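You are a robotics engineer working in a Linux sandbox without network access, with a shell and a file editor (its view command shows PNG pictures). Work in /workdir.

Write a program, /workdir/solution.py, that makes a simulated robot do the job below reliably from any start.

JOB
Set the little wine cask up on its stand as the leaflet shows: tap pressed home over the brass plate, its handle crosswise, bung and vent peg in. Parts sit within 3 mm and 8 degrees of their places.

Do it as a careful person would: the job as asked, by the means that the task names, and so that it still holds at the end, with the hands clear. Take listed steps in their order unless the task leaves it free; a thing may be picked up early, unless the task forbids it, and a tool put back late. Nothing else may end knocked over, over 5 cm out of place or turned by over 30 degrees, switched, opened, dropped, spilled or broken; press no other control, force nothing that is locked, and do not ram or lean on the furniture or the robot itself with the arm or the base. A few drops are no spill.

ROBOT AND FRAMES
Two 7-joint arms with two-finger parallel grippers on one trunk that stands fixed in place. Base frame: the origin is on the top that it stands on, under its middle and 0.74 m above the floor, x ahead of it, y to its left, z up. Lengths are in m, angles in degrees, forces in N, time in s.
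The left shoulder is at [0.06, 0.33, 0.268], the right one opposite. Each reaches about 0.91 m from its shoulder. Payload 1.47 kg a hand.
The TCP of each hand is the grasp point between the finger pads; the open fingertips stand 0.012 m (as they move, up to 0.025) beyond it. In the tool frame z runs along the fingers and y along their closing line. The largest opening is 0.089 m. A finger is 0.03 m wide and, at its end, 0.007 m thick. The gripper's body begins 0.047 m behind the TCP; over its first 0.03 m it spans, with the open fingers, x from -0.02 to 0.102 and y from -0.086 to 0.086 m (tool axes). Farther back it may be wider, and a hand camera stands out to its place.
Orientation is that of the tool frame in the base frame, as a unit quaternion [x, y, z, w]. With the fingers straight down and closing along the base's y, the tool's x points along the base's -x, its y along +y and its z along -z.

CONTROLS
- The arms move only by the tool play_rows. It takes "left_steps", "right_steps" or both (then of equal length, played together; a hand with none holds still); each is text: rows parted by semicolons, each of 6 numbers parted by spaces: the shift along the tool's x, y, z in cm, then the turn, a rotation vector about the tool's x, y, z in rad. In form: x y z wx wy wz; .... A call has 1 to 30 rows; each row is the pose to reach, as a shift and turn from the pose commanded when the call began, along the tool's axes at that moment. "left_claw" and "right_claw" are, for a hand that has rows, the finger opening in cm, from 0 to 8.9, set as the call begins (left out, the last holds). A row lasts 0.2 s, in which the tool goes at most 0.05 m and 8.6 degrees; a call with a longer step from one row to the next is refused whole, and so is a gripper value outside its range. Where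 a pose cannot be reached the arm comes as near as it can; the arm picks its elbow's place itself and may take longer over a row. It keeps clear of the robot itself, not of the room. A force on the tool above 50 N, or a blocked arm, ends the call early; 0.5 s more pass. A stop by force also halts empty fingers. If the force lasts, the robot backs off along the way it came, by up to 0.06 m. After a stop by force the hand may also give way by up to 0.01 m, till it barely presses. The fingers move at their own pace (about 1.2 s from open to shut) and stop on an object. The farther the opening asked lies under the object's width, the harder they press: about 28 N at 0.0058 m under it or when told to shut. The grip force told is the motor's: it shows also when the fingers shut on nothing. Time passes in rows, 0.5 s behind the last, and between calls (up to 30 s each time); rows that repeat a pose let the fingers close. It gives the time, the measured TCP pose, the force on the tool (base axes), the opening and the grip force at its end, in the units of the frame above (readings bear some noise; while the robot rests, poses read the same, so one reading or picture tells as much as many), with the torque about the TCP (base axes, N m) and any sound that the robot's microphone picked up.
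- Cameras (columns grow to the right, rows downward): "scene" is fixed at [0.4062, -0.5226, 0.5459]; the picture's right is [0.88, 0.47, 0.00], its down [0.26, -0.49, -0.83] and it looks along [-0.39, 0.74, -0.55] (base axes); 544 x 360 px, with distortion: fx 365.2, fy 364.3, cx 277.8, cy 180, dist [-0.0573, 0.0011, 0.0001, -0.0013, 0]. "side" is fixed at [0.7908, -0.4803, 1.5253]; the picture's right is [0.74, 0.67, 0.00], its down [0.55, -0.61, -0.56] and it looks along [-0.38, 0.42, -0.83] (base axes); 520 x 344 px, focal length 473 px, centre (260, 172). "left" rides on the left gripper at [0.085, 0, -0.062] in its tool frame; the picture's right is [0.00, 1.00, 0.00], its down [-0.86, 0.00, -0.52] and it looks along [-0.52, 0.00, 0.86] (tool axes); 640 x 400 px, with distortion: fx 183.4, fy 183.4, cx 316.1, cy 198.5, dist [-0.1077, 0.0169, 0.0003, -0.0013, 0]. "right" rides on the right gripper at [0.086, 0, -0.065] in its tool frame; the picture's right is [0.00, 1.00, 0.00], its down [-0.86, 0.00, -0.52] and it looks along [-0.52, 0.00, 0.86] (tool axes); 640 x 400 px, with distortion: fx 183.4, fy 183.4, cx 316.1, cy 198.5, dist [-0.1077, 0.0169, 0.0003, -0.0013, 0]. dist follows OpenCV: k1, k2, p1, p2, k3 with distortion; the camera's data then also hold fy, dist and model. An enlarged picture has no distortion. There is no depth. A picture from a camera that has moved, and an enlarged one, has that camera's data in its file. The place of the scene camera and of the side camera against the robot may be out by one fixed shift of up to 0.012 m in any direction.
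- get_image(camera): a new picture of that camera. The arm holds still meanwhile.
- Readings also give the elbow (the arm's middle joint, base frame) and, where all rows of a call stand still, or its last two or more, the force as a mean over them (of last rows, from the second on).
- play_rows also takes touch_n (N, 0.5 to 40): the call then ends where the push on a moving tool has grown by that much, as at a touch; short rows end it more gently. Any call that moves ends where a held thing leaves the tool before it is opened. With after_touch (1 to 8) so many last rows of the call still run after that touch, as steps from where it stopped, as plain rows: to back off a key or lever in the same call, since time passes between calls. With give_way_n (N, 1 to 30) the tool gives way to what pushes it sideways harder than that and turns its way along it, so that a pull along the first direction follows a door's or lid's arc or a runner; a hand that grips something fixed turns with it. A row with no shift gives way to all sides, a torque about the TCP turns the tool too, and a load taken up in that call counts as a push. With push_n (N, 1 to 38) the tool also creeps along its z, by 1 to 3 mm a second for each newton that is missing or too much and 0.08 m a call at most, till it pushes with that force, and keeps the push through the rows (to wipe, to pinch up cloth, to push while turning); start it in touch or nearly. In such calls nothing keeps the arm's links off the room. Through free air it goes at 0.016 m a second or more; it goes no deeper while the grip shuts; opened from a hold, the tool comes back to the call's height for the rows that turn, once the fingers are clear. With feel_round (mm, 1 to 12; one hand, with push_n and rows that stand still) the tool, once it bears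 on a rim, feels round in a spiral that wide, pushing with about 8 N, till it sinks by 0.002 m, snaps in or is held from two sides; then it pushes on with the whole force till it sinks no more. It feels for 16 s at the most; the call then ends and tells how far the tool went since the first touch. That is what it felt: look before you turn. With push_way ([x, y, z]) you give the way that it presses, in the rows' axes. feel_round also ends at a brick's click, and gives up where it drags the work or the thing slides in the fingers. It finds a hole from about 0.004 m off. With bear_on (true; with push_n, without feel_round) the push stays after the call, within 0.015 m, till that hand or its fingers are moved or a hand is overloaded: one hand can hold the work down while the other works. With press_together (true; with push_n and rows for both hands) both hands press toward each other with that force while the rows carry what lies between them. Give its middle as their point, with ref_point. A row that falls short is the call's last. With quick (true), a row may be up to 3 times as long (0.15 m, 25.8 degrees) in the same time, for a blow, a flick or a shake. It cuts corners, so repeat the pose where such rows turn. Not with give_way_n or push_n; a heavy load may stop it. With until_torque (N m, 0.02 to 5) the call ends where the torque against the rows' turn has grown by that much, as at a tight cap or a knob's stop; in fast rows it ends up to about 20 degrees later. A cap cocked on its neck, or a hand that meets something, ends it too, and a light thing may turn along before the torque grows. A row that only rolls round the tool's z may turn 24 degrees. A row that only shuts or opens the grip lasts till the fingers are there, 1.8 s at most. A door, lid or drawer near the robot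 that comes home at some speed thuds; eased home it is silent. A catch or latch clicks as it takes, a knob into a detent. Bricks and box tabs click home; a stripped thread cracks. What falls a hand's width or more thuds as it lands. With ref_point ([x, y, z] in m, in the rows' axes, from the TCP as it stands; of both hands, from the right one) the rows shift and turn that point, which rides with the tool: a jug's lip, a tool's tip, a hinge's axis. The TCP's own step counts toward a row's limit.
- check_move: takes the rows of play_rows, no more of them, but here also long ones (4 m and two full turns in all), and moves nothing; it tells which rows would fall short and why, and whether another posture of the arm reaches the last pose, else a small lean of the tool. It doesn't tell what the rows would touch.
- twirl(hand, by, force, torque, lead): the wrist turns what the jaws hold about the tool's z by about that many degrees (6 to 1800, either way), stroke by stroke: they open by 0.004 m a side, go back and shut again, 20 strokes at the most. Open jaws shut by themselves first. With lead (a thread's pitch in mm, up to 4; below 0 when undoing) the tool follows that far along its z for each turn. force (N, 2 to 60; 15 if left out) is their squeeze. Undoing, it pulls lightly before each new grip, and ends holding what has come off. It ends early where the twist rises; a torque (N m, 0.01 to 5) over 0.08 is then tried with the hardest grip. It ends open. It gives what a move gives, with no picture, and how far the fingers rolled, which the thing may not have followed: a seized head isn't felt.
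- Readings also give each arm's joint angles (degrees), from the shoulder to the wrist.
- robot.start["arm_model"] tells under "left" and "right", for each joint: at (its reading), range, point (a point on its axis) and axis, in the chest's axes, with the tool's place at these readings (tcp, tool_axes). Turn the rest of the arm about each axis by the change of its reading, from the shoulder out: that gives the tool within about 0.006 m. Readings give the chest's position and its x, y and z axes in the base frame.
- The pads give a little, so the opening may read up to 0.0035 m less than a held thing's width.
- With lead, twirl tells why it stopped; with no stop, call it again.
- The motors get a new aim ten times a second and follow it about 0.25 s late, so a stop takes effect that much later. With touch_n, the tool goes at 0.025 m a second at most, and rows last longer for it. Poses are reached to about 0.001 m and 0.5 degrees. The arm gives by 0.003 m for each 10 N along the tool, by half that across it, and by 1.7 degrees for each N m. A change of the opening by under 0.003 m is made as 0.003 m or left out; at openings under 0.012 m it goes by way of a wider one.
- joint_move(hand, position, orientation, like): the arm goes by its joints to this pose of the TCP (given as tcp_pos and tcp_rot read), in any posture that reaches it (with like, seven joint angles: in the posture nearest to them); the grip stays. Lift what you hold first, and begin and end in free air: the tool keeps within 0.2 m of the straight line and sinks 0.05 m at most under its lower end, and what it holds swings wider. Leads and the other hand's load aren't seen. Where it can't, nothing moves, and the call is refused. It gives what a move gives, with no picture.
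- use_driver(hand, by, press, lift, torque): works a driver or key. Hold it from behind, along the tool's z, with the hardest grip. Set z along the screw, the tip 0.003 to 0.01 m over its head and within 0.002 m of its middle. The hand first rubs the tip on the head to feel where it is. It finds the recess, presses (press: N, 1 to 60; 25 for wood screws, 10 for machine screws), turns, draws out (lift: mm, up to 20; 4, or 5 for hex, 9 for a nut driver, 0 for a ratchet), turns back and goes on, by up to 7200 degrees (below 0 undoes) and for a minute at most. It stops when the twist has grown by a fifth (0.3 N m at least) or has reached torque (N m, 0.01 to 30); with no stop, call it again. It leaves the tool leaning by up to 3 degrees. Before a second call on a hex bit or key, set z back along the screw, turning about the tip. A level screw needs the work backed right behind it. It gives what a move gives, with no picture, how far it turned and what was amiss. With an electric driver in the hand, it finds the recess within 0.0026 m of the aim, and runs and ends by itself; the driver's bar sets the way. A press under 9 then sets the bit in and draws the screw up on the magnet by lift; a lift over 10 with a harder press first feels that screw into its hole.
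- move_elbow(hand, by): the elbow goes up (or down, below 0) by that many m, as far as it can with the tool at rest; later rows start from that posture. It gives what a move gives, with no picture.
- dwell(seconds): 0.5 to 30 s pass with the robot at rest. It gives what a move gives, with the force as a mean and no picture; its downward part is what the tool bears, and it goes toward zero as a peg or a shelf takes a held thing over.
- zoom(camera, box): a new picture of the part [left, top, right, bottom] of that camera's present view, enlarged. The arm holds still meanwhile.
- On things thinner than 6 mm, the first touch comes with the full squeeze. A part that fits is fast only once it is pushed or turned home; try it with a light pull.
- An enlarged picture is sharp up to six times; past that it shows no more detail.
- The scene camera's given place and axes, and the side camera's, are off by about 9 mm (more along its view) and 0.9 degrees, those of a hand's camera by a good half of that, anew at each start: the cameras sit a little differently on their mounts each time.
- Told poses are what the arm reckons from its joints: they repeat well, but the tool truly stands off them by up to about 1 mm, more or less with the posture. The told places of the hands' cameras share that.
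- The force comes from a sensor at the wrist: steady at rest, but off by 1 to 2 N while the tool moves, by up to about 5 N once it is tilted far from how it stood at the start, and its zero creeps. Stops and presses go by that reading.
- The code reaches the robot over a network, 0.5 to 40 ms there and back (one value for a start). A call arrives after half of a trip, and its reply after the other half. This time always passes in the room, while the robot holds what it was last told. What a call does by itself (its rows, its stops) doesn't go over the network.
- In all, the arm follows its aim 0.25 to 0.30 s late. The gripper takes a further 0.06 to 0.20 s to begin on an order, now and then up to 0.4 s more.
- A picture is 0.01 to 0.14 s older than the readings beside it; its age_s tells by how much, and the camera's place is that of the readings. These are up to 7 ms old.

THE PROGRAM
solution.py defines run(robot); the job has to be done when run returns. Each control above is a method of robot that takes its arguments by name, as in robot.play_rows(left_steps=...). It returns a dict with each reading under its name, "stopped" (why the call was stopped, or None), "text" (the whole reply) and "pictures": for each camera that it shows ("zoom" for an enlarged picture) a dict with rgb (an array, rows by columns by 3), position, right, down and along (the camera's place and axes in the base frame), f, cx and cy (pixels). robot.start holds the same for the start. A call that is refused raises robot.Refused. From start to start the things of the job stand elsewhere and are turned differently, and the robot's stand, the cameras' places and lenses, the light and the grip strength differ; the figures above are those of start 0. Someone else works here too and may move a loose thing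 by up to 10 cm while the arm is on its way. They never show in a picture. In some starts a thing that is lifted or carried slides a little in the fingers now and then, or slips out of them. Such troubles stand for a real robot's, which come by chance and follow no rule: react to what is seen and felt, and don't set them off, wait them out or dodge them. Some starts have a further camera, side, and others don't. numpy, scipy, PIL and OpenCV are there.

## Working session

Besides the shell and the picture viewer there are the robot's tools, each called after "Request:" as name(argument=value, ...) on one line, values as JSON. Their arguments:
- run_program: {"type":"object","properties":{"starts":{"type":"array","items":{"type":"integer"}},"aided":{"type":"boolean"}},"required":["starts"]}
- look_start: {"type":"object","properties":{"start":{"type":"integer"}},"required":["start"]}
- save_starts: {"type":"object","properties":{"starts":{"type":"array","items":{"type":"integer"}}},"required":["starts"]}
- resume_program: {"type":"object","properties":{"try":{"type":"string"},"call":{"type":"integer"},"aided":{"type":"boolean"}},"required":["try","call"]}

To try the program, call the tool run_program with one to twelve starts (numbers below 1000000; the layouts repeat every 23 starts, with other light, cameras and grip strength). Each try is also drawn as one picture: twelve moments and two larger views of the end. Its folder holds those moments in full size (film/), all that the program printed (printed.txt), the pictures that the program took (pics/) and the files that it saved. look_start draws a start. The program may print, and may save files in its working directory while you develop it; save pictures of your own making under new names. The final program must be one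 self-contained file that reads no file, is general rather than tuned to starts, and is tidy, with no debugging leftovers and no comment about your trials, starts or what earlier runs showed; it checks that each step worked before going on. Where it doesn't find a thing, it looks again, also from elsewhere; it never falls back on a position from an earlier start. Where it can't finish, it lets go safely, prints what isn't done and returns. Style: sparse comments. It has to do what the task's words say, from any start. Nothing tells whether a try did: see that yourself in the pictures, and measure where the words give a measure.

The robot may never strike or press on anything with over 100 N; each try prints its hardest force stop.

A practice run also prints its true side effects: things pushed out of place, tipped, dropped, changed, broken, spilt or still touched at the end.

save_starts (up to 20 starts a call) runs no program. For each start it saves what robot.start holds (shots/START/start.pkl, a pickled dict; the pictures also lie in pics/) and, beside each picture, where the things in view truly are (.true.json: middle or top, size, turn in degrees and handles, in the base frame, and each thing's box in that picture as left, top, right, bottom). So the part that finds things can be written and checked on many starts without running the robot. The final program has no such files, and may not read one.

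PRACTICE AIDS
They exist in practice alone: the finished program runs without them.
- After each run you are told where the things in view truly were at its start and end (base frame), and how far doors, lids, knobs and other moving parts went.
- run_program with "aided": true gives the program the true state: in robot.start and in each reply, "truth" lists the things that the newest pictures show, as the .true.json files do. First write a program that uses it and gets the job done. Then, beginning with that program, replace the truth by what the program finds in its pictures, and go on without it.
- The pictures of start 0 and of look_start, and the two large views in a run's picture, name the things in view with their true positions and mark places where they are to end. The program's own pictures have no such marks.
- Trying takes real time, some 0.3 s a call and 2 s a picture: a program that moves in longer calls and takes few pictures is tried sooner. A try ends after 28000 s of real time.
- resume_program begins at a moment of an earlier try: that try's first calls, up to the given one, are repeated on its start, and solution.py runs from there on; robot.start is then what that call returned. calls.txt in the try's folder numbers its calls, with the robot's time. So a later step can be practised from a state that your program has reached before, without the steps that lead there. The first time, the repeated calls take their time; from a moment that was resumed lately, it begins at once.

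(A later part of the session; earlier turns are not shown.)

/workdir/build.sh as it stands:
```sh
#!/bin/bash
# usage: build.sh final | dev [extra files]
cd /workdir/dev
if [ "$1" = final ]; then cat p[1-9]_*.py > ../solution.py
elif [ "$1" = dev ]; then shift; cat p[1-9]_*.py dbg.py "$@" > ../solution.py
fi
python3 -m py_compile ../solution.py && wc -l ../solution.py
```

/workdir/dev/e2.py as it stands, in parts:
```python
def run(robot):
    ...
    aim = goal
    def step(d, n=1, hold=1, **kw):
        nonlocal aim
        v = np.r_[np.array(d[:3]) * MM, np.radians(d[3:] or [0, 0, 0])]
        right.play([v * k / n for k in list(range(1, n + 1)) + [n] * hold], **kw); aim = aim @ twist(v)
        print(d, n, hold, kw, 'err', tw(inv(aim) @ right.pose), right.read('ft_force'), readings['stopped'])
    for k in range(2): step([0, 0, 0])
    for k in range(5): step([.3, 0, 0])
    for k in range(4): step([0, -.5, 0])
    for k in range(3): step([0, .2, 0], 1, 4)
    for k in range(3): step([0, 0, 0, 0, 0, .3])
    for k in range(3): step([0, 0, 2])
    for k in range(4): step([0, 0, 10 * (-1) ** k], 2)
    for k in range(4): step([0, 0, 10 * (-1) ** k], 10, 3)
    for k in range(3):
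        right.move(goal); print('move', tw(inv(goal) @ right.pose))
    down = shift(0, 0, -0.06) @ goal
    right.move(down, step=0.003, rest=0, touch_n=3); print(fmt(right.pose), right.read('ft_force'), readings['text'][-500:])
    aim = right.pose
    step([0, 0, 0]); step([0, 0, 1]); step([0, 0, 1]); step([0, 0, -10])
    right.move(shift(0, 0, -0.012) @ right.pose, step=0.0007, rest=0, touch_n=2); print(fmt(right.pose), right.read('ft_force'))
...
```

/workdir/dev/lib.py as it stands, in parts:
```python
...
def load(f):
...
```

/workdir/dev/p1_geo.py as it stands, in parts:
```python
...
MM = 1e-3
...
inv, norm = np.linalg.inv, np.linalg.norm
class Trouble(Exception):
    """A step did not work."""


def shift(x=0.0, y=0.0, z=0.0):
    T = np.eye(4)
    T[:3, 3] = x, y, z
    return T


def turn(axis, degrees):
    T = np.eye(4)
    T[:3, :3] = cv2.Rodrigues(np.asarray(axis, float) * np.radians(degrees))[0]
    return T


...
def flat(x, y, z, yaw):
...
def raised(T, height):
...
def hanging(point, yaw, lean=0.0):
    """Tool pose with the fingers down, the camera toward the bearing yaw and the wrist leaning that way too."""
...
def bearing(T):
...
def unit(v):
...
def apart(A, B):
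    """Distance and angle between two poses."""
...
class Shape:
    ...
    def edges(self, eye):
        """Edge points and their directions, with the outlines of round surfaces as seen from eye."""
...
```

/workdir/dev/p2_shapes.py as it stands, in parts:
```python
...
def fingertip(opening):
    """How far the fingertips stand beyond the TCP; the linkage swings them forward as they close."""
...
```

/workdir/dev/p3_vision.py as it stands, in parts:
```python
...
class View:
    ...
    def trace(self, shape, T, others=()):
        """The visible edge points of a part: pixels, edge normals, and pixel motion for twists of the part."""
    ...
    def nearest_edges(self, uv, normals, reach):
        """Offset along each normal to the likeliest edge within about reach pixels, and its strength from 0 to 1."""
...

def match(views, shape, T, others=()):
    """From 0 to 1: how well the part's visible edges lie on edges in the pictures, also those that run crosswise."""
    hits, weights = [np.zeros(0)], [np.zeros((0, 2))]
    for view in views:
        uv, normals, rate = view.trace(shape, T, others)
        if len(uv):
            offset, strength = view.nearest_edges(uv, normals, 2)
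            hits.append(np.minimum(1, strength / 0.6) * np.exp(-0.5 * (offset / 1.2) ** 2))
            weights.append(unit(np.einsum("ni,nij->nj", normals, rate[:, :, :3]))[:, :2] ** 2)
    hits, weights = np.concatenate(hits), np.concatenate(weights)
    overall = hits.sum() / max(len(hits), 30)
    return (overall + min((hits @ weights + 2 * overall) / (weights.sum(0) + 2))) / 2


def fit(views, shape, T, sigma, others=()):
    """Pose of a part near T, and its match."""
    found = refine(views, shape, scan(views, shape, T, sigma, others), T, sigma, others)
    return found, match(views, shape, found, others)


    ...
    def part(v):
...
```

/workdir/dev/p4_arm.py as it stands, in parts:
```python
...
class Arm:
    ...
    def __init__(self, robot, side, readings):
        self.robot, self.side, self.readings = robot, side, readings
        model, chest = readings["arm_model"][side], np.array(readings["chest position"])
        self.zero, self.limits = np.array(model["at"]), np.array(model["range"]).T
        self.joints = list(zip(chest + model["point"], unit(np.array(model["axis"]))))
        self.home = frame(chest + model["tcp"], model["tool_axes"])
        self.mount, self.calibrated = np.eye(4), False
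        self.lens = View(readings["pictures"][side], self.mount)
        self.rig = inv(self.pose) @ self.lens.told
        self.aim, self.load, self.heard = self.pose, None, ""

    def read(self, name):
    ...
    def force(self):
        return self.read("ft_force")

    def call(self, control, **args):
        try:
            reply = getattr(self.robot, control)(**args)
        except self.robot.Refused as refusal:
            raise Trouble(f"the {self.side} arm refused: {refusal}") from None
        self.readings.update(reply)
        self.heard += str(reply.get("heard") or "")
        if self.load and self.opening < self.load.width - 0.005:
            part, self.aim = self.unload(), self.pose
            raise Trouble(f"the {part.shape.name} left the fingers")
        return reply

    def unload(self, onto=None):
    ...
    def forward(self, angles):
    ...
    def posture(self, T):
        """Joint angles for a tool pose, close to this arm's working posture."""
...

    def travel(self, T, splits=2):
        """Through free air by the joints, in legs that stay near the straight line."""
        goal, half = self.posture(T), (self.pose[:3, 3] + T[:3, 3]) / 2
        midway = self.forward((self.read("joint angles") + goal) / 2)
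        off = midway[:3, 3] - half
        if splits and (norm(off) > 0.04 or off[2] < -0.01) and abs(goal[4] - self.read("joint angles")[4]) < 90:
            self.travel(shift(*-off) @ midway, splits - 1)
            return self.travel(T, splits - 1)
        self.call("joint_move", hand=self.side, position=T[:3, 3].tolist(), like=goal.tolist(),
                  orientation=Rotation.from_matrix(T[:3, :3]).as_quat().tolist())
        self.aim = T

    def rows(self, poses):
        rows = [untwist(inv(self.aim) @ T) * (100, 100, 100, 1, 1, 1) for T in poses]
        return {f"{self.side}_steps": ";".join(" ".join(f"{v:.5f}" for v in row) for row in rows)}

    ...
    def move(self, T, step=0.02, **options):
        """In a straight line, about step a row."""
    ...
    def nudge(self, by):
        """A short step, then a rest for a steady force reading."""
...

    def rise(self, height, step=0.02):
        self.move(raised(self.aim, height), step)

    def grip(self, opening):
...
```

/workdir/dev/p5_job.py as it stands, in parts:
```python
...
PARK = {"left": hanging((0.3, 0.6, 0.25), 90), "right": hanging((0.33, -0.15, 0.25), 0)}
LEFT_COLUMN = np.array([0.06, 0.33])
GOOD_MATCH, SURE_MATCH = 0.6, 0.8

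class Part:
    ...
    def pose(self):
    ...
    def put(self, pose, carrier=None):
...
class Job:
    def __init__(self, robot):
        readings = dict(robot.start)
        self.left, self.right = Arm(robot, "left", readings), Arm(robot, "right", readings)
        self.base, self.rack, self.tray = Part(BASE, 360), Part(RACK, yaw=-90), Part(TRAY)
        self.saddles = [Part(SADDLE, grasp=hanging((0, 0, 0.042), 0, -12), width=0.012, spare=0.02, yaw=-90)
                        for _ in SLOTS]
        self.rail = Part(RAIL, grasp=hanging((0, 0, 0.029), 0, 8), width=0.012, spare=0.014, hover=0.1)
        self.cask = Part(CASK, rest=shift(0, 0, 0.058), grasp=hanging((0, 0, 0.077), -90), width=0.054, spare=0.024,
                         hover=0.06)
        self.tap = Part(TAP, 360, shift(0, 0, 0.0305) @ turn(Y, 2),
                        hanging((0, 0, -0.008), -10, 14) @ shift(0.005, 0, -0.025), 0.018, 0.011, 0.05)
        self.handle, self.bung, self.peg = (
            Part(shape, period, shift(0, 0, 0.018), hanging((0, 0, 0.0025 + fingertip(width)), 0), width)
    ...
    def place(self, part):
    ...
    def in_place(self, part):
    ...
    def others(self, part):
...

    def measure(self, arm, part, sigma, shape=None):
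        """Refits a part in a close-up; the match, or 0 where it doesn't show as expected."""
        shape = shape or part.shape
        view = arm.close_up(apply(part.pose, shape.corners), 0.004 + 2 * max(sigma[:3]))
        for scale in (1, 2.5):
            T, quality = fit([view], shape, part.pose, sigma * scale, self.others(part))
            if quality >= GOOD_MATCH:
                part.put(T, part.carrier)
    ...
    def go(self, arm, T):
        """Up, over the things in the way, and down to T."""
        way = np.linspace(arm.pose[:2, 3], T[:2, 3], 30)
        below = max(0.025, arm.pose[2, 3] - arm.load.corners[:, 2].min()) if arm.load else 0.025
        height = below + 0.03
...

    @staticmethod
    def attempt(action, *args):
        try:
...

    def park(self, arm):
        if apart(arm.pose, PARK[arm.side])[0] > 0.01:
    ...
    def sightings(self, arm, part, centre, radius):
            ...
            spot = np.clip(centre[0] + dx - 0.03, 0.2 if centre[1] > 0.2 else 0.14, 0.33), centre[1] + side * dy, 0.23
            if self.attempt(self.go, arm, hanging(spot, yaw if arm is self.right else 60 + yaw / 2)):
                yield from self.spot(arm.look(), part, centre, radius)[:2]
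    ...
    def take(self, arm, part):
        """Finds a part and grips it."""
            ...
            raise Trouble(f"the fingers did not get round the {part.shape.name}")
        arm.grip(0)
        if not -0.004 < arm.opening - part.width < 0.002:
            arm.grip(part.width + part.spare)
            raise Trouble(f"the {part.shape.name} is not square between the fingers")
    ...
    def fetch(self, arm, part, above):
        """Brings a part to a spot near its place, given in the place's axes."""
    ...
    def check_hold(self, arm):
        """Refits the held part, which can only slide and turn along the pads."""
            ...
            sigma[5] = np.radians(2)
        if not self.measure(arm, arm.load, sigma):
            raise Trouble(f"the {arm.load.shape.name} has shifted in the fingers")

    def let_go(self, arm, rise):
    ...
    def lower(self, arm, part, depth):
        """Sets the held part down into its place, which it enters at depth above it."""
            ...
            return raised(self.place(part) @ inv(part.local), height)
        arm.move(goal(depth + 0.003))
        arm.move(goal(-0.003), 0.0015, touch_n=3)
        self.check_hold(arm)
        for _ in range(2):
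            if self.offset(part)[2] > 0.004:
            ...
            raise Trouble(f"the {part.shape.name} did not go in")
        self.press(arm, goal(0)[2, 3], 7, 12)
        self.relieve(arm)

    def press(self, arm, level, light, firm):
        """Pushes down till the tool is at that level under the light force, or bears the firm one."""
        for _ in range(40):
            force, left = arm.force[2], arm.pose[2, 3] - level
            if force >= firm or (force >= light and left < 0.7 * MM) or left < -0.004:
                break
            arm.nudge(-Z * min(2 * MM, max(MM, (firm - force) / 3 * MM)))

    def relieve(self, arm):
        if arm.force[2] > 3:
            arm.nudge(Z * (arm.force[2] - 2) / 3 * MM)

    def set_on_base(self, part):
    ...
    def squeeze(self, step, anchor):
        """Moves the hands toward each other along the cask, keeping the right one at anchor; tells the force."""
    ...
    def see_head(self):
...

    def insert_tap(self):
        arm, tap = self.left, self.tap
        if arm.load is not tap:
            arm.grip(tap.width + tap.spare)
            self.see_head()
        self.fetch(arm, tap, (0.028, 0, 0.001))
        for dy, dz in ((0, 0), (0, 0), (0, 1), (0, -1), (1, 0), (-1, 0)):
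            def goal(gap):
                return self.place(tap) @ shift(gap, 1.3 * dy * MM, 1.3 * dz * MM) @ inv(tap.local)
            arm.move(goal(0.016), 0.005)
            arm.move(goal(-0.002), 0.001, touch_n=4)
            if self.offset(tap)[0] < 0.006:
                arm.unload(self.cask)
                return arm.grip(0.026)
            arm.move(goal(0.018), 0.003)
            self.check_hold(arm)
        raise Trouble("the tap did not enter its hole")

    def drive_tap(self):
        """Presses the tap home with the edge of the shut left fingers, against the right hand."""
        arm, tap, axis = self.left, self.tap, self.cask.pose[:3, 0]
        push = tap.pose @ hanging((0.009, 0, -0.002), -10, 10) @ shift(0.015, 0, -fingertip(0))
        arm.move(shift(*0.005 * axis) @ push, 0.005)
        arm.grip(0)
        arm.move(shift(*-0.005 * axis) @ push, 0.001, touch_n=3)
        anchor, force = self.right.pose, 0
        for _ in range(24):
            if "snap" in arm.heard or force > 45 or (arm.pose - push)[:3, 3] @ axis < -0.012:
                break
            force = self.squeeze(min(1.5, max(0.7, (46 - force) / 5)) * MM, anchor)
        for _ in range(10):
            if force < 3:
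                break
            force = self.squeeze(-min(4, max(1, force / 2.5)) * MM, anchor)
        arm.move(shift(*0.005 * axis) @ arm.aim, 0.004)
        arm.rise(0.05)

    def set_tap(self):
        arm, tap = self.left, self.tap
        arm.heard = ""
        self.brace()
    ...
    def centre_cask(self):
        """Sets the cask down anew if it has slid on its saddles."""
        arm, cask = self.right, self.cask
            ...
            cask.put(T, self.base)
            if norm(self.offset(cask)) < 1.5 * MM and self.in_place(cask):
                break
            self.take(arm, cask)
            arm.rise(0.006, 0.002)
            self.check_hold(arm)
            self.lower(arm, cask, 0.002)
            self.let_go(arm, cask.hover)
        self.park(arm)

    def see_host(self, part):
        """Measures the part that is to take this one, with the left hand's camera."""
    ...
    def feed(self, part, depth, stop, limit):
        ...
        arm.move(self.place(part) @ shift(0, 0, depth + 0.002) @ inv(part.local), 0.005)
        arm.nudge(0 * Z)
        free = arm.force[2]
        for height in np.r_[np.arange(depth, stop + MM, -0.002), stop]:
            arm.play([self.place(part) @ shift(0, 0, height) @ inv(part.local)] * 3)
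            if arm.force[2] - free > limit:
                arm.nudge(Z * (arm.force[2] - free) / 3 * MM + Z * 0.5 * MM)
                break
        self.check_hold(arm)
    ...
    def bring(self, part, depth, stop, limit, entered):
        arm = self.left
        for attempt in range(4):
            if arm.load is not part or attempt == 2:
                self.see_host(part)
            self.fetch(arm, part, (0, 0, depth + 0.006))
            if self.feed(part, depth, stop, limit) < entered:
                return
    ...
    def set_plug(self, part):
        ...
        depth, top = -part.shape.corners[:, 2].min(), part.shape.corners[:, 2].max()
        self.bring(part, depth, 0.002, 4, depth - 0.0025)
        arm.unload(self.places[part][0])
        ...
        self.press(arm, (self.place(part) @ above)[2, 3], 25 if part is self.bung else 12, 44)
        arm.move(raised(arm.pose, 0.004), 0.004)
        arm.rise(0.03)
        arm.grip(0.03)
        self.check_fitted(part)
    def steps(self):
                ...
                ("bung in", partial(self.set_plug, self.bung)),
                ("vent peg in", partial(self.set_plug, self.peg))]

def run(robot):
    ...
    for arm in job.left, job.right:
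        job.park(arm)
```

```bash
cd /workdir/dev && python3 - <<'EOF'
import re
def sub(f,a,b):
    s=open(f).read(); assert s.count(a)==1,(f,a,s.count(a)); open(f,'w').write(s.replace(a,b))
# vision
s=open('p3_vision.py').read()
i=s.index('def match('); j=s.index('def fit(')
s=s[:i]+'''def edge_hits(views, shape, T, others):
    """From 0 to 1 for each visible edge point: how well it lies on an edge; and how far it faces the part's x and y."""
    hits, weights = [np.zeros(0)], [np.zeros((0, 2))]
    for view in views:
        uv, normals, rate = view.trace(shape, T, others)
        if len(uv):
            offset, strength = view.nearest_edges(uv, normals, 2)
            hits.append(np.minimum(1, strength / 0.6) * np.exp(-0.5 * (offset / 1.2) ** 2))
            weights.append(unit(np.einsum("ni,nij->nj", normals, rate[:, :, :3]))[:, :2] ** 2)
    return np.concatenate(hits), np.concatenate(weights)


def match(views, shape, T, others=()):
    """From 0 to 1: how well the part's visible edges lie on edges in the pictures, also those that run crosswise."""
    hits, weights = edge_hits(views, shape, T, others)
    overall = hits.sum() / max(len(hits), 30)
    return (overall + min((hits @ weights + 2 * overall) / (weights.sum(0) + 2))) / 2


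def support(views, shape, T, others=()):
    """Like match, but summed, so that a pose gains nothing by hiding edges."""
    return (edge_hits(views, shape, T, others)[0] - 0.4).sum()


'''+s[j:]
open('p3_vision.py','w').write(s)
# arm
sub('p4_arm.py','''        self.aim, self.load, self.heard = self.pose, None, ""
''','''        self.column = self.joints[0][0][:2]
        self.aim, self.load, self.heard, self.free = self.pose, None, "", np.zeros(3)
''')
sub('p4_arm.py','''        return self.read("ft_force")
''','''        return self.read("ft_force") - self.free

    def tare(self):
        self.free = self.read("ft_force")
''')
s=open('p4_arm.py').read()
i=s.index('    def travel('); j=s.index('    def rows(')
s=s[:i]+'''    def halfway(self, T):
        """The middle of the way to T, which keeps clear of the arm's own column."""
        half = (self.pose[:3, 3] + T[:3, 3]) / 2
        out = half[:2] - self.column
        if apart(self.pose, T)[0] > 0.12 and norm(out) < 0.21:
            half[:2] = self.column + 0.21 * unit(np.array([abs(out[0]), out[1]]))
        return half

    def travel(self, T, splits=2):
        """Through free air by the joints, in legs that stay near the direct way."""
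        angles, goal = self.read("joint angles"), self.posture(T)
        midway = self.forward((angles + goal) / 2)
        off = midway[:3, 3] - self.halfway(T)
        if splits and (norm(off) > 0.04 or off[2] < -0.01) and abs(goal[4] - angles[4]) < 90:
            attempt(self.travel, shift(*-off) @ midway, splits - 1, failure=Blocked)
            return self.travel(T, splits - 1)
        self.call("joint_move", hand=self.side, position=T[:3, 3].tolist(), like=goal.tolist(),
                  orientation=Rotation.from_matrix(T[:3, :3]).as_quat().tolist())
        self.aim = T

'''+s[j:]
s=s.replace('raise Trouble(f"the {self.side} arm refused','raise Blocked(f"the {self.side} arm refused')
s=s.replace('''            part, self.aim = self.unload(), self.pose
''','''            part, self.aim = self.unload(), self.pose
            part.put(flat(*part.pose[:2, 3], 0, bearing(part.pose)) @ part.rest)
''')
open('p4_arm.py','w').write(s)
sub('p1_geo.py','''    """A step did not work."""
''','''    """A step did not work."""


class Blocked(Trouble):
    """The robot refused a move."""


def attempt(action, *args, failure=Trouble):
    try:
        action(*args)
    except failure:
        return False
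    return True
''')
f='p5_job.py'
s=open(f).read()
i=s.index('    @staticmethod\n    def attempt'); j=s.index('    def park(')
s=s[:i]+s[j:]
s=s.replace('self.attempt(','attempt(').replace('LEFT_COLUMN = np.array([0.06, 0.33])\n','').replace('LEFT_COLUMN','self.left.column')
open(f,'w').write(s)
sub(f,'hanging((0, 0, -0.008), -10, 14)','hanging((0, 0, -0.006), -10, 14)')
sub(f,'''    def measure(self, arm, part, sigma, shape=None):''','''    def measure(self, arm, part, sigma, shape=None, yaws=(0,)):''')
sub(f,'''        shape = shape or part.shape
''','''        shape, others = shape or part.shape, self.others(part)
''')
sub(f,'''            T, quality = fit([view], shape, part.pose, sigma * scale, self.others(part))
''','''            T, quality = max((fit([view], shape, part.pose @ turn(Z, yaw), sigma * scale, others) for yaw in yaws),
                             key=lambda found: support([view], shape, found[0], others))
''')
sub(f,'''        way = np.linspace(arm.pose[:2, 3], T[:2, 3], 30)
''','''        way = np.linspace([arm.pose[:2, 3], T[:2, 3]], arm.halfway(T)[:2], 15).reshape(-1, 2)
''')
sub(f,'''        if not self.measure(arm, arm.load, sigma):
''','''        if not self.measure(arm, arm.load, sigma, yaws=range(-12, 13, 4) if arm.load is self.tap else (0,)):
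''')
sub(f,'''        arm.move(goal(depth + 0.003))
        arm.move(goal(-0.003), 0.0015, touch_n=3)
''','''        arm.move(goal(depth + 0.003))
        arm.tare()
        arm.move(goal(-0.003), 0.0015, touch_n=3)
''')
sub(f,'''        """Pushes down till the tool is at that level under the light force, or bears the firm one."""
        for _ in range(40):
            force, left = arm.force[2], arm.pose[2, 3] - level
            if force >= firm or (force >= light and left < 0.7 * MM) or left < -0.004:
                break
            arm.nudge(-Z * min(2 * MM, max(MM, (firm - force) / 3 * MM)))

    def relieve(self, arm):
        if arm.force[2] > 3:
            arm.nudge(Z * (arm.force[2] - 2) / 3 * MM)
''','''        """Pushes down till the tool is at that level under the light force, or bears the firm one; then eases off."""
        anchor = arm.pose
        for _ in range(40):
            force, left = arm.force[2], arm.pose[2, 3] - level
            if force >= firm or (force >= light and left < 0.7 * MM) or left < -0.004:
                break
            arm.lean(np.clip((firm - force) / 3, 1, 2) * MM, anchor)
        for _ in range(6):
            if arm.force[2] > 3:
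                arm.lean(-min(3, (arm.force[2] - 2) / 3) * MM, anchor)
''')
sub('p4_arm.py','''    def rise(self''','''    def lean(self, down, anchor):
        """A nudge downward that sheds sideways force and keeps the tool over anchor."""
        aside = self.force / 5 * MM + (anchor - self.pose)[:3, 3] / 2
        self.nudge(np.r_[np.clip(aside[:2], -MM, MM), -down])

    def rise(self''')
sub(f,'''        self.press(arm, goal(0)[2, 3], 7, 12)
        self.relieve(arm)
''','''        self.press(arm, goal(0)[2, 3], 7, 12)
''')
s=open(f).read()
i=s.index('    def insert_tap('); j=s.index('    def set_tap(')
s=s[:i]+'''    def insert_tap(self):
        arm, tap = self.left, self.tap

        def goal(gap, dy=0, dz=0):
            return self.place(tap) @ shift(gap, dy * MM, dz * MM) @ inv(tap.local)
        if arm.load is not tap:
            arm.grip(tap.width + tap.spare)
            self.see_head()
        self.fetch(arm, tap, (0.028, 0, 0.001))
        for miss in ((0, 0), (0, 0), (0, 1.3), (0, -1.3), (1.3, 0), (-1.3, 0)):
            arm.move(goal(0.016, *miss), 0.005)
            arm.move(goal(-0.002, *miss), 0.001, touch_n=4)
            if self.offset(tap)[0] < 0.006:
                arm.unload(self.cask)
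                return arm.grip(0.026)
            arm.move(goal(0.028), 0.003)
            self.check_hold(arm)
        raise Trouble("the tap did not enter its hole")

    def drive_tap(self):
        """Presses the tap home with the edge of the shut left fingers, against the right hand."""
        arm, tap, axis = self.left, self.tap, self.cask.pose[:3, 0]
        push = tap.pose @ hanging((0.009, 0, -0.002), -10, 10) @ shift(0.015, 0, -fingertip(0))
        if apart(arm.pose, push)[0] > 0.04:
            self.go(arm, shift(*0.015 * axis) @ push)
        arm.move(shift(*0.005 * axis) @ push, 0.005)
        arm.grip(0)
        arm.tare()
        arm.move(shift(*-0.005 * axis) @ push, 0.001, touch_n=3)
        anchor, force = self.right.pose, 0
        for _ in range(24):
            if "snap" in arm.heard or force > 45 or (arm.pose - push)[:3, 3] @ axis < -0.012:
                break
            force = self.squeeze(min(1.5, max(0.7, (46 - force) / 5)) * MM, anchor)
        for _ in range(10):
            if force < 3:
                break
            force = self.squeeze(-min(4, max(1, force / 2.5)) * MM, anchor)
        arm.move(shift(*0.005 * axis) @ arm.aim, 0.004)
        arm.rise(0.05)

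'''+s[j:]
open(f,'w').write(s)
sub(f,'''        """Sets the cask down anew if it has slid on its saddles."""''','''        """Slides the cask back by its lugs if it has shifted on its saddles."""''')
sub(f,'''            if norm(self.offset(cask)) < 1.5 * MM and self.in_place(cask):
                break
            self.take(arm, cask)
            arm.rise(0.006, 0.002)
            self.check_hold(arm)
            self.lower(arm, cask, 0.002)
            self.let_go(arm, cask.hover)
''','''            if abs(self.offset(cask)[0]) < 1.1 * MM and self.in_place(cask):
                break
            self.take(arm, cask)
            goal = self.place(cask)
            goal[2, 3] = cask.pose[2, 3] + 0.5 * MM
            arm.move(goal @ inv(cask.local), 0.001)
            self.let_go(arm, cask.hover)
''')
sub(f,'''        arm.nudge(0 * Z)
        free = arm.force[2]
''','''        arm.nudge(0 * Z)
        arm.tare()
''')
sub(f,'''            if arm.force[2] - free > limit:
                arm.nudge(Z * (arm.force[2] - free) / 3 * MM + Z * 0.5 * MM)
''','''            if arm.force[2] > limit:
                arm.nudge(Z * (arm.force[2] / 3 + 0.5) * MM)
''')
sub(f,'''        for attempt in range(4):
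            if arm.load is not part or attempt == 2:
                self.see_host(part)
            self.fetch(arm, part, (0, 0, depth + 0.006))
''','''        for k in range(4):
            if arm.load is not part or k == 2:
                self.see_host(part)
            self.fetch(arm, part, (0, 0, depth + 0.006))
''')
sub(f,'''        self.bring(part, depth, 0.002, 4, depth - 0.0025)''','''        self.bring(part, depth, 0.002, 8 if part is self.bung else 4, depth - 0.002)''')
sub(f,'''        arm.grip(0)
        arm.move(raised(self.place(part) @ above, -0.002)''','''        arm.grip(0)
        arm.tare()
        arm.move(raised(self.place(part) @ above, -0.002)''')
sub(f,'''        arm.move(raised(arm.pose, 0.004), 0.004)
        arm.rise(0.03)
''','''        arm.rise(0.034, 0.008)
''')
sub(f,'''                ("vent peg in", partial(self.set_plug, self.peg))]''','''                ("vent peg in", partial(self.set_plug, self.peg)),
                ("last look at the cask", self.centre_cask)]''')
sub(f,'''        job.park(arm)
''','''        attempt(job.park, arm)
''')
EOF
cat > res.py <<'EOF'


def resume(robot, start, statefile):
    st = pickle.load(open(f'/workdir/shots/{start}/start.pkl', 'rb'))
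    now = dict(robot.start)
    class R: pass
    r = R(); r.start = st
    job = Job(r)
    for a in (job.left, job.right):
        a.robot = robot; a.readings.update({k: v for k, v in now.items() if k != 'pictures'}); a.aim = a.pose; a.calibrated = True
    mL, mR, poses = pickle.load(open(statefile, 'rb'))
    job.left.mount[:], job.right.mount[:] = mL, mR
    for p, (c, T) in zip(job.parts, poses):
        p.local = T; p.carrier = None if c is None else getattr(job, c) if isinstance(c, str) else job.parts[c]
        if isinstance(c, str): p.carrier.load = p
    return job
EOF
cd .. && ./build.sh dev
```

```text
1338 ../solution.py
```

Request:
run_program(starts=[0,1,3,4,7,8,9,10,11,12,13,14])

```text
start 0: the program ran to its end; ended at 481 s after 391 calls; force stops 0; side effects: none; picture: runs/021_start0/film.png
truly, at the start (base frame, m): cask stand base middle [0.208, 0.118, 0.01], turned 80.0 degrees; cask saddle middle [0.16, -0.12, 0.034], turned 90.0 degrees; cask saddle middle [0.09, -0.12, 0.034], turned 90.0 degrees; notched rail middle [0.278, -0.101, 0.01], turned 78.0 degrees; little wine cask middle [0.01, 0.15, 0.07], turned 180.0 degrees; tap handle middle [0.175, 0.42, 0.02], turned -180.0 degrees; wooden bung middle [0.175, 0.475, 0.018], turned 90.0 degrees; vent peg middle [0.175, 0.525, 0.019], turned 90.0 degrees; brass tap middle [0.175, 0.345, 0.022], turned -180.0 degrees
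truly, at the end (base frame, m): cask stand base middle [0.208, 0.118, 0.01], turned 80.0 degrees; cask saddle middle [0.21, 0.133, 0.039], turned 170.0 degrees; cask saddle middle [0.196, 0.054, 0.039], turned 169.0 degrees; notched rail middle [0.202, 0.094, 0.037], turned 79.0 degrees; little wine cask middle [0.203, 0.093, 0.116], turned 170.0 degrees; tap handle middle [0.22, 0.187, 0.097], turned 168.0 degrees; wooden bung middle [0.203, 0.093, 0.155], turned 79.0 degrees; vent peg middle [0.203, 0.093, 0.169], turned 80.0 degrees; brass tap middle [0.216, 0.168, 0.074], turned 170.0 degrees

start 1: the program ran to its end; ended at 457 s after 353 calls; force stops 0; side effects: none; picture: runs/021_start1/film.png
truly, at the start (base frame, m): cask stand base middle [0.199, 0.127, 0.01], turned 115.0 degrees; cask saddle middle [0.16, -0.12, 0.034], turned 90.0 degrees; cask saddle middle [0.09, -0.12, 0.034], turned 90.0 degrees; notched rail middle [0.242, -0.106, 0.01], turned 80.0 degrees; little wine cask middle [0.01, 0.15, 0.07], turned 180.0 degrees; tap handle middle [0.175, 0.42, 0.02], turned -180.0 degrees; wooden bung middle [0.175, 0.475, 0.018], turned 90.0 degrees; vent peg middle [0.175, 0.525, 0.019], turned 90.0 degrees; brass tap middle [0.175, 0.345, 0.022], turned -180.0 degrees
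truly, at the end (base frame, m): cask stand base middle [0.225, 0.129, 0.01], turned 115.0 degrees; cask saddle middle [0.219, 0.142, 0.039], turned -155.0 degrees; cask saddle middle [0.253, 0.069, 0.039], turned -154.0 degrees; notched rail middle [0.235, 0.105, 0.037], turned 115.0 degrees; little wine cask middle [0.236, 0.105, 0.116], turned -155.0 degrees; tap handle middle [0.196, 0.192, 0.097], turned -155.0 degrees; wooden bung middle [0.236, 0.105, 0.155], turned 115.0 degrees; vent peg middle [0.235, 0.105, 0.169], turned 115.0 degrees; brass tap middle [0.204, 0.174, 0.075], turned -155.0 degrees

start 3: the program ran to its end; ended at 179 s after 121 calls; force stops 5, the hardest at 67 N; side effects: none; picture: runs/021_start3/film.png
truly, at the start (base frame, m): cask stand base middle [0.241, 0.168, 0.01], turned 62.0 degrees; cask saddle middle [0.21, -0.12, 0.034], turned 90.0 degrees; cask saddle middle [0.14, -0.12, 0.034], turned 90.0 degrees; notched rail middle [0.262, -0.074, 0.01], turned 85.0 degrees; little wine cask middle [0.06, 0.15, 0.07], turned -180.0 degrees; tap handle middle [0.225, 0.42, 0.02], turned -180.0 degrees; wooden bung middle [0.225, 0.475, 0.018], turned 90.0 degrees; vent peg middle [0.225, 0.525, 0.019], turned 90.0 degrees; brass tap middle [0.225, 0.345, 0.022], turned -180.0 degrees
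truly, at the end (base frame, m): cask stand base middle [0.241, 0.168, 0.01], turned 62.0 degrees; cask saddle middle [0.248, 0.181, 0.039], turned 152.0 degrees; cask saddle middle [0.211, 0.11, 0.039], turned 152.0 degrees; notched rail middle [0.27, -0.07, 0.006], turned 74.0 degrees; little wine cask middle [0.06, 0.15, 0.07], turned -180.0 degrees; tap handle middle [0.225, 0.42, 0.02], turned -180.0 degrees; wooden bung middle [0.225, 0.475, 0.018], turned 90.0 degrees; vent peg middle [0.225, 0.525, 0.019], turned 90.0 degrees; brass tap middle [0.225, 0.345, 0.022], turned -180.0 degrees
rail in the saddles: the rail is not square between the fingers
rail in the saddles: the rail left the fingers
rail in the saddles: the rail has shifted in the fingers
Not done: rail in the saddles; room at the tap's end; cask on the saddles; finding the fittings; tap pressed home; cask in the middle; handle in the tap; bung in; vent peg in; last look at the cask

start 4: the program ran to its end; ended at 488 s after 384 calls; force stops 0; side effects: none; picture: runs/021_start4/film.png
truly, at the start (base frame, m): cask stand base middle [0.174, 0.126, 0.01], turned 83.0 degrees; cask saddle middle [0.16, -0.12, 0.034], turned 90.0 degrees; cask saddle middle [0.09, -0.12, 0.034], turned 90.0 degrees; notched rail middle [0.221, -0.121, 0.01], turned 82.0 degrees; little wine cask middle [0.01, 0.15, 0.07], turned 180.0 degrees; tap handle middle [0.175, 0.42, 0.02], turned -180.0 degrees; wooden bung middle [0.175, 0.475, 0.018], turned 90.0 degrees; vent peg middle [0.175, 0.525, 0.019], turned 90.0 degrees; brass tap middle [0.175, 0.345, 0.022], turned -180.0 degrees
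truly, at the end (base frame, m): cask stand base middle [0.174, 0.126, 0.01], turned 83.0 degrees; cask saddle middle [0.175, 0.141, 0.039], turned 174.0 degrees; cask saddle middle [0.166, 0.061, 0.039], turned 173.0 degrees; notched rail middle [0.171, 0.101, 0.037], turned 84.0 degrees; little wine cask middle [0.17, 0.1, 0.116], turned 173.0 degrees; tap handle middle [0.182, 0.196, 0.098], turned 173.0 degrees; wooden bung middle [0.171, 0.1, 0.155], turned 83.0 degrees; vent peg middle [0.171, 0.1, 0.169], turned 84.0 degrees; brass tap middle [0.179, 0.176, 0.075], turned 173.0 degrees
handle in the tap: the handle does not sit right

start 7: the program ran to its end; ended at 399 s after 314 calls; force stops 0; side effects: none; picture: runs/021_start7/film.png
truly, at the start (base frame, m): cask stand base middle [0.222, 0.122, 0.01], turned 77.0 degrees; cask saddle middle [0.21, -0.12, 0.034], turned 90.0 degrees; cask saddle middle [0.14, -0.12, 0.034], turned 90.0 degrees; notched rail middle [0.297, -0.095, 0.01], turned 81.0 degrees; little wine cask middle [0.06, 0.15, 0.07], turned -180.0 degrees; tap handle middle [0.225, 0.42, 0.02], turned -180.0 degrees; wooden bung middle [0.225, 0.475, 0.018], turned 90.0 degrees; vent peg middle [0.225, 0.525, 0.019], turned 90.0 degrees; brass tap middle [0.225, 0.345, 0.022], turned -180.0 degrees
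truly, at the end (base frame, m): cask stand base middle [0.222, 0.122, 0.01], turned 77.0 degrees; cask saddle middle [0.225, 0.137, 0.039], turned 167.0 degrees; cask saddle middle [0.207, 0.059, 0.039], turned 167.0 degrees; notched rail middle [0.216, 0.098, 0.037], turned 77.0 degrees; little wine cask middle [0.216, 0.097, 0.115], turned 167.0 degrees; tap handle middle [0.237, 0.191, 0.098], turned 166.0 degrees; wooden bung middle [0.217, 0.097, 0.155], turned 77.0 degrees; vent peg middle [0.216, 0.097, 0.168], turned 71.0 degrees; brass tap middle [0.233, 0.171, 0.075], turned 167.0 degrees

start 8: the program ran to its end; ended at 493 s after 392 calls; force stops 0; side effects: none; picture: runs/021_start8/film.png
truly, at the start (base frame, m): cask stand base middle [0.184, 0.103, 0.01], turned 110.0 degrees; cask saddle middle [0.16, -0.12, 0.034], turned 90.0 degrees; cask saddle middle [0.09, -0.12, 0.034], turned 90.0 degrees; notched rail middle [0.224, -0.117, 0.01], turned 63.0 degrees; little wine cask middle [0.01, 0.15, 0.07], turned -180.0 degrees; tap handle middle [0.175, 0.42, 0.02], turned -180.0 degrees; wooden bung middle [0.175, 0.475, 0.018], turned 90.0 degrees; vent peg middle [0.175, 0.525, 0.019], turned 90.0 degrees; brass tap middle [0.175, 0.345, 0.022], turned -180.0 degrees
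truly, at the end (base frame, m): cask stand base middle [0.208, 0.104, 0.01], turned 110.0 degrees; cask saddle middle [0.203, 0.118, 0.039], turned -160.0 degrees; cask saddle middle [0.23, 0.042, 0.039], turned -160.0 degrees; notched rail middle [0.216, 0.08, 0.037], turned 110.0 degrees; little wine cask middle [0.217, 0.079, 0.115], turned -160.0 degrees; tap handle middle [0.184, 0.169, 0.097], turned -160.0 degrees; wooden bung middle [0.217, 0.079, 0.155], turned 110.0 degrees; vent peg middle [0.217, 0.079, 0.168], turned 110.0 degrees; brass tap middle [0.19, 0.15, 0.074], turned -160.0 degrees

start 9: the program ran to its end; ended at 484 s after 363 calls; force stops 0; side effects: none; picture: runs/021_start9/film.png
truly, at the start (base frame, m): cask stand base middle [0.267, 0.157, 0.01], turned 85.0 degrees; cask saddle middle [0.21, -0.12, 0.034], turned 90.0 degrees; cask saddle middle [0.14, -0.12, 0.034], turned 90.0 degrees; notched rail middle [0.293, -0.164, 0.01], turned 63.0 degrees; little wine cask middle [0.06, 0.15, 0.07], turned -180.0 degrees; tap handle middle [0.225, 0.42, 0.02], turned -180.0 degrees; wooden bung middle [0.225, 0.475, 0.018], turned 90.0 degrees; vent peg middle [0.225, 0.525, 0.019], turned 90.0 degrees; brass tap middle [0.225, 0.345, 0.022], turned -180.0 degrees
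truly, at the end (base frame, m): cask stand base middle [0.267, 0.158, 0.01], turned 85.0 degrees; cask saddle middle [0.268, 0.173, 0.039], turned 175.0 degrees; cask saddle middle [0.261, 0.093, 0.039], turned 175.0 degrees; notched rail middle [0.264, 0.133, 0.037], turned 85.0 degrees; little wine cask middle [0.265, 0.133, 0.116], turned 175.0 degrees; tap handle middle [0.273, 0.229, 0.098], turned 175.0 degrees; wooden bung middle [0.265, 0.132, 0.155], turned 85.0 degrees; vent peg middle [0.265, 0.133, 0.169], turned 85.0 degrees; brass tap middle [0.272, 0.208, 0.075], turned 175.0 degrees
rail in the saddles: the fingers did not get round the rail

start 10: the program ran to its end; ended at 443 s after 327 calls; force stops 0; side effects: none; picture: runs/021_start10/film.png
truly, at the start (base frame, m): cask stand base middle [0.262, 0.165, 0.01], turned 76.0 degrees; cask saddle middle [0.21, -0.12, 0.034], turned 90.0 degrees; cask saddle middle [0.14, -0.12, 0.034], turned 90.0 degrees; notched rail middle [0.277, -0.136, 0.01], turned 77.0 degrees; little wine cask middle [0.06, 0.15, 0.07], turned -180.0 degrees; tap handle middle [0.225, 0.42, 0.02], turned -180.0 degrees; wooden bung middle [0.225, 0.475, 0.018], turned 90.0 degrees; vent peg middle [0.225, 0.525, 0.019], turned 90.0 degrees; brass tap middle [0.225, 0.345, 0.022], turned -180.0 degrees
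truly, at the end (base frame, m): cask stand base middle [0.262, 0.165, 0.01], turned 76.0 degrees; cask saddle middle [0.265, 0.18, 0.039], turned 166.0 degrees; cask saddle middle [0.246, 0.101, 0.039], turned 166.0 degrees; notched rail middle [0.255, 0.141, 0.037], turned 76.0 degrees; little wine cask middle [0.255, 0.14, 0.116], turned 166.0 degrees; tap handle middle [0.278, 0.234, 0.098], turned 166.0 degrees; wooden bung middle [0.256, 0.14, 0.155], turned 76.0 degrees; vent peg middle [0.255, 0.14, 0.168], turned 78.0 degrees; brass tap middle [0.273, 0.214, 0.075], turned 166.0 degrees

start 11: the program ran to its end; ended at 429 s after 327 calls; force stops 0; side effects: tcask peg is still touched; picture: runs/021_start11/film.png
truly, at the start (base frame, m): cask stand base middle [0.161, 0.104, 0.01], turned 84.0 degrees; cask saddle middle [0.16, -0.12, 0.034], turned 90.0 degrees; cask saddle middle [0.09, -0.12, 0.034], turned 90.0 degrees; notched rail middle [0.263, -0.165, 0.01], turned 107.0 degrees; little wine cask middle [0.01, 0.15, 0.07], turned -180.0 degrees; tap handle middle [0.175, 0.42, 0.02], turned -180.0 degrees; wooden bung middle [0.175, 0.475, 0.018], turned 90.0 degrees; vent peg middle [0.175, 0.525, 0.019], turned 90.0 degrees; brass tap middle [0.175, 0.345, 0.022], turned -180.0 degrees
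truly, at the end (base frame, m): cask stand base middle [0.161, 0.104, 0.01], turned 84.0 degrees; cask saddle middle [0.162, 0.119, 0.039], turned 174.0 degrees; cask saddle middle [0.155, 0.039, 0.039], turned 174.0 degrees; notched rail middle [0.158, 0.079, 0.037], turned 84.0 degrees; little wine cask middle [0.158, 0.077, 0.115], turned 175.0 degrees; tap handle middle [0.167, 0.172, 0.097], turned 175.0 degrees; wooden bung middle [0.158, 0.077, 0.155], turned 85.0 degrees; vent peg middle [0.3, 0.601, 0.223], turned 90.0 degrees; brass tap middle [0.165, 0.152, 0.074], turned 175.0 degrees
vent peg in: the vent peg has shifted in the fingers
vent peg in: the vent peg has shifted in the fingers
vent peg in: the vent peg has shifted in the fingers
Not done: vent peg in; last look at the cask

start 12: the program ran to its end; ended at 447 s after 349 calls; force stops 0; side effects: none; picture: runs/021_start12/film.png
truly, at the start (base frame, m): cask stand base middle [0.244, 0.121, 0.01], turned 72.0 degrees; cask saddle middle [0.21, -0.12, 0.034], turned 90.0 degrees; cask saddle middle [0.14, -0.12, 0.034], turned 90.0 degrees; notched rail middle [0.288, -0.086, 0.01], turned 96.0 degrees; little wine cask middle [0.06, 0.15, 0.07], turned -180.0 degrees; tap handle middle [0.225, 0.42, 0.02], turned -180.0 degrees; wooden bung middle [0.225, 0.475, 0.018], turned 90.0 degrees; vent peg middle [0.225, 0.525, 0.019], turned 90.0 degrees; brass tap middle [0.225, 0.345, 0.022], turned -180.0 degrees
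truly, at the end (base frame, m): cask stand base middle [0.244, 0.12, 0.01], turned 72.0 degrees; cask saddle middle [0.248, 0.135, 0.039], turned 162.0 degrees; cask saddle middle [0.224, 0.058, 0.039], turned 162.0 degrees; notched rail middle [0.236, 0.096, 0.037], turned 72.0 degrees; little wine cask middle [0.236, 0.096, 0.116], turned 163.0 degrees; tap handle middle [0.265, 0.188, 0.098], turned 163.0 degrees; wooden bung middle [0.237, 0.096, 0.155], turned 72.0 degrees; vent peg middle [0.236, 0.096, 0.168], turned 71.0 degrees; brass tap middle [0.259, 0.169, 0.075], turned 163.0 degrees

start 13: the program ran to its end; ended at 451 s after 346 calls; force stops 0; side effects: none; picture: runs/021_start13/film.png
truly, at the start (base frame, m): cask stand base middle [0.225, 0.113, 0.01], turned 75.0 degrees; cask saddle middle [0.21, -0.12, 0.034], turned 90.0 degrees; cask saddle middle [0.14, -0.12, 0.034], turned 90.0 degrees; notched rail middle [0.255, -0.114, 0.01], turned 104.0 degrees; little wine cask middle [0.06, 0.15, 0.07], turned -180.0 degrees; tap handle middle [0.225, 0.42, 0.02], turned -180.0 degrees; wooden bung middle [0.225, 0.475, 0.018], turned 90.0 degrees; vent peg middle [0.225, 0.525, 0.019], turned 90.0 degrees; brass tap middle [0.225, 0.345, 0.022], turned -180.0 degrees
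truly, at the end (base frame, m): cask stand base middle [0.225, 0.113, 0.01], turned 75.0 degrees; cask saddle middle [0.228, 0.128, 0.039], turned 165.0 degrees; cask saddle middle [0.208, 0.05, 0.039], turned 165.0 degrees; notched rail middle [0.217, 0.089, 0.037], turned 75.0 degrees; little wine cask middle [0.218, 0.088, 0.116], turned 165.0 degrees; tap handle middle [0.242, 0.181, 0.097], turned 165.0 degrees; wooden bung middle [0.218, 0.088, 0.155], turned 76.0 degrees; vent peg middle [0.218, 0.088, 0.169], turned 75.0 degrees; brass tap middle [0.237, 0.161, 0.074], turned 165.0 degrees

start 14: the program ran to its end; ended at 466 s after 374 calls; force stops 0; side effects: none; picture: runs/021_start14/film.png
truly, at the start (base frame, m): cask stand base middle [0.168, 0.109, 0.01], turned 78.0 degrees; cask saddle middle [0.16, -0.12, 0.034], turned 90.0 degrees; cask saddle middle [0.09, -0.12, 0.034], turned 90.0 degrees; notched rail middle [0.242, -0.092, 0.01], turned 110.0 degrees; little wine cask middle [0.01, 0.15, 0.07], turned -180.0 degrees; tap handle middle [0.175, 0.42, 0.02], turned -180.0 degrees; wooden bung middle [0.175, 0.475, 0.018], turned 90.0 degrees; vent peg middle [0.175, 0.525, 0.019], turned 90.0 degrees; brass tap middle [0.175, 0.345, 0.022], turned -180.0 degrees
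truly, at the end (base frame, m): cask stand base middle [0.168, 0.109, 0.01], turned 78.0 degrees; cask saddle middle [0.17, 0.124, 0.039], turned 168.0 degrees; cask saddle middle [0.154, 0.046, 0.039], turned 168.0 degrees; notched rail middle [0.162, 0.084, 0.037], turned 78.0 degrees; little wine cask middle [0.161, 0.082, 0.115], turned 168.0 degrees; tap handle middle [0.182, 0.175, 0.096], turned 168.0 degrees; wooden bung middle [0.162, 0.082, 0.155], turned 78.0 degrees; vent peg middle [0.162, 0.082, 0.168], turned 79.0 degrees; brass tap middle [0.177, 0.156, 0.074], turned 168.0 degrees
```

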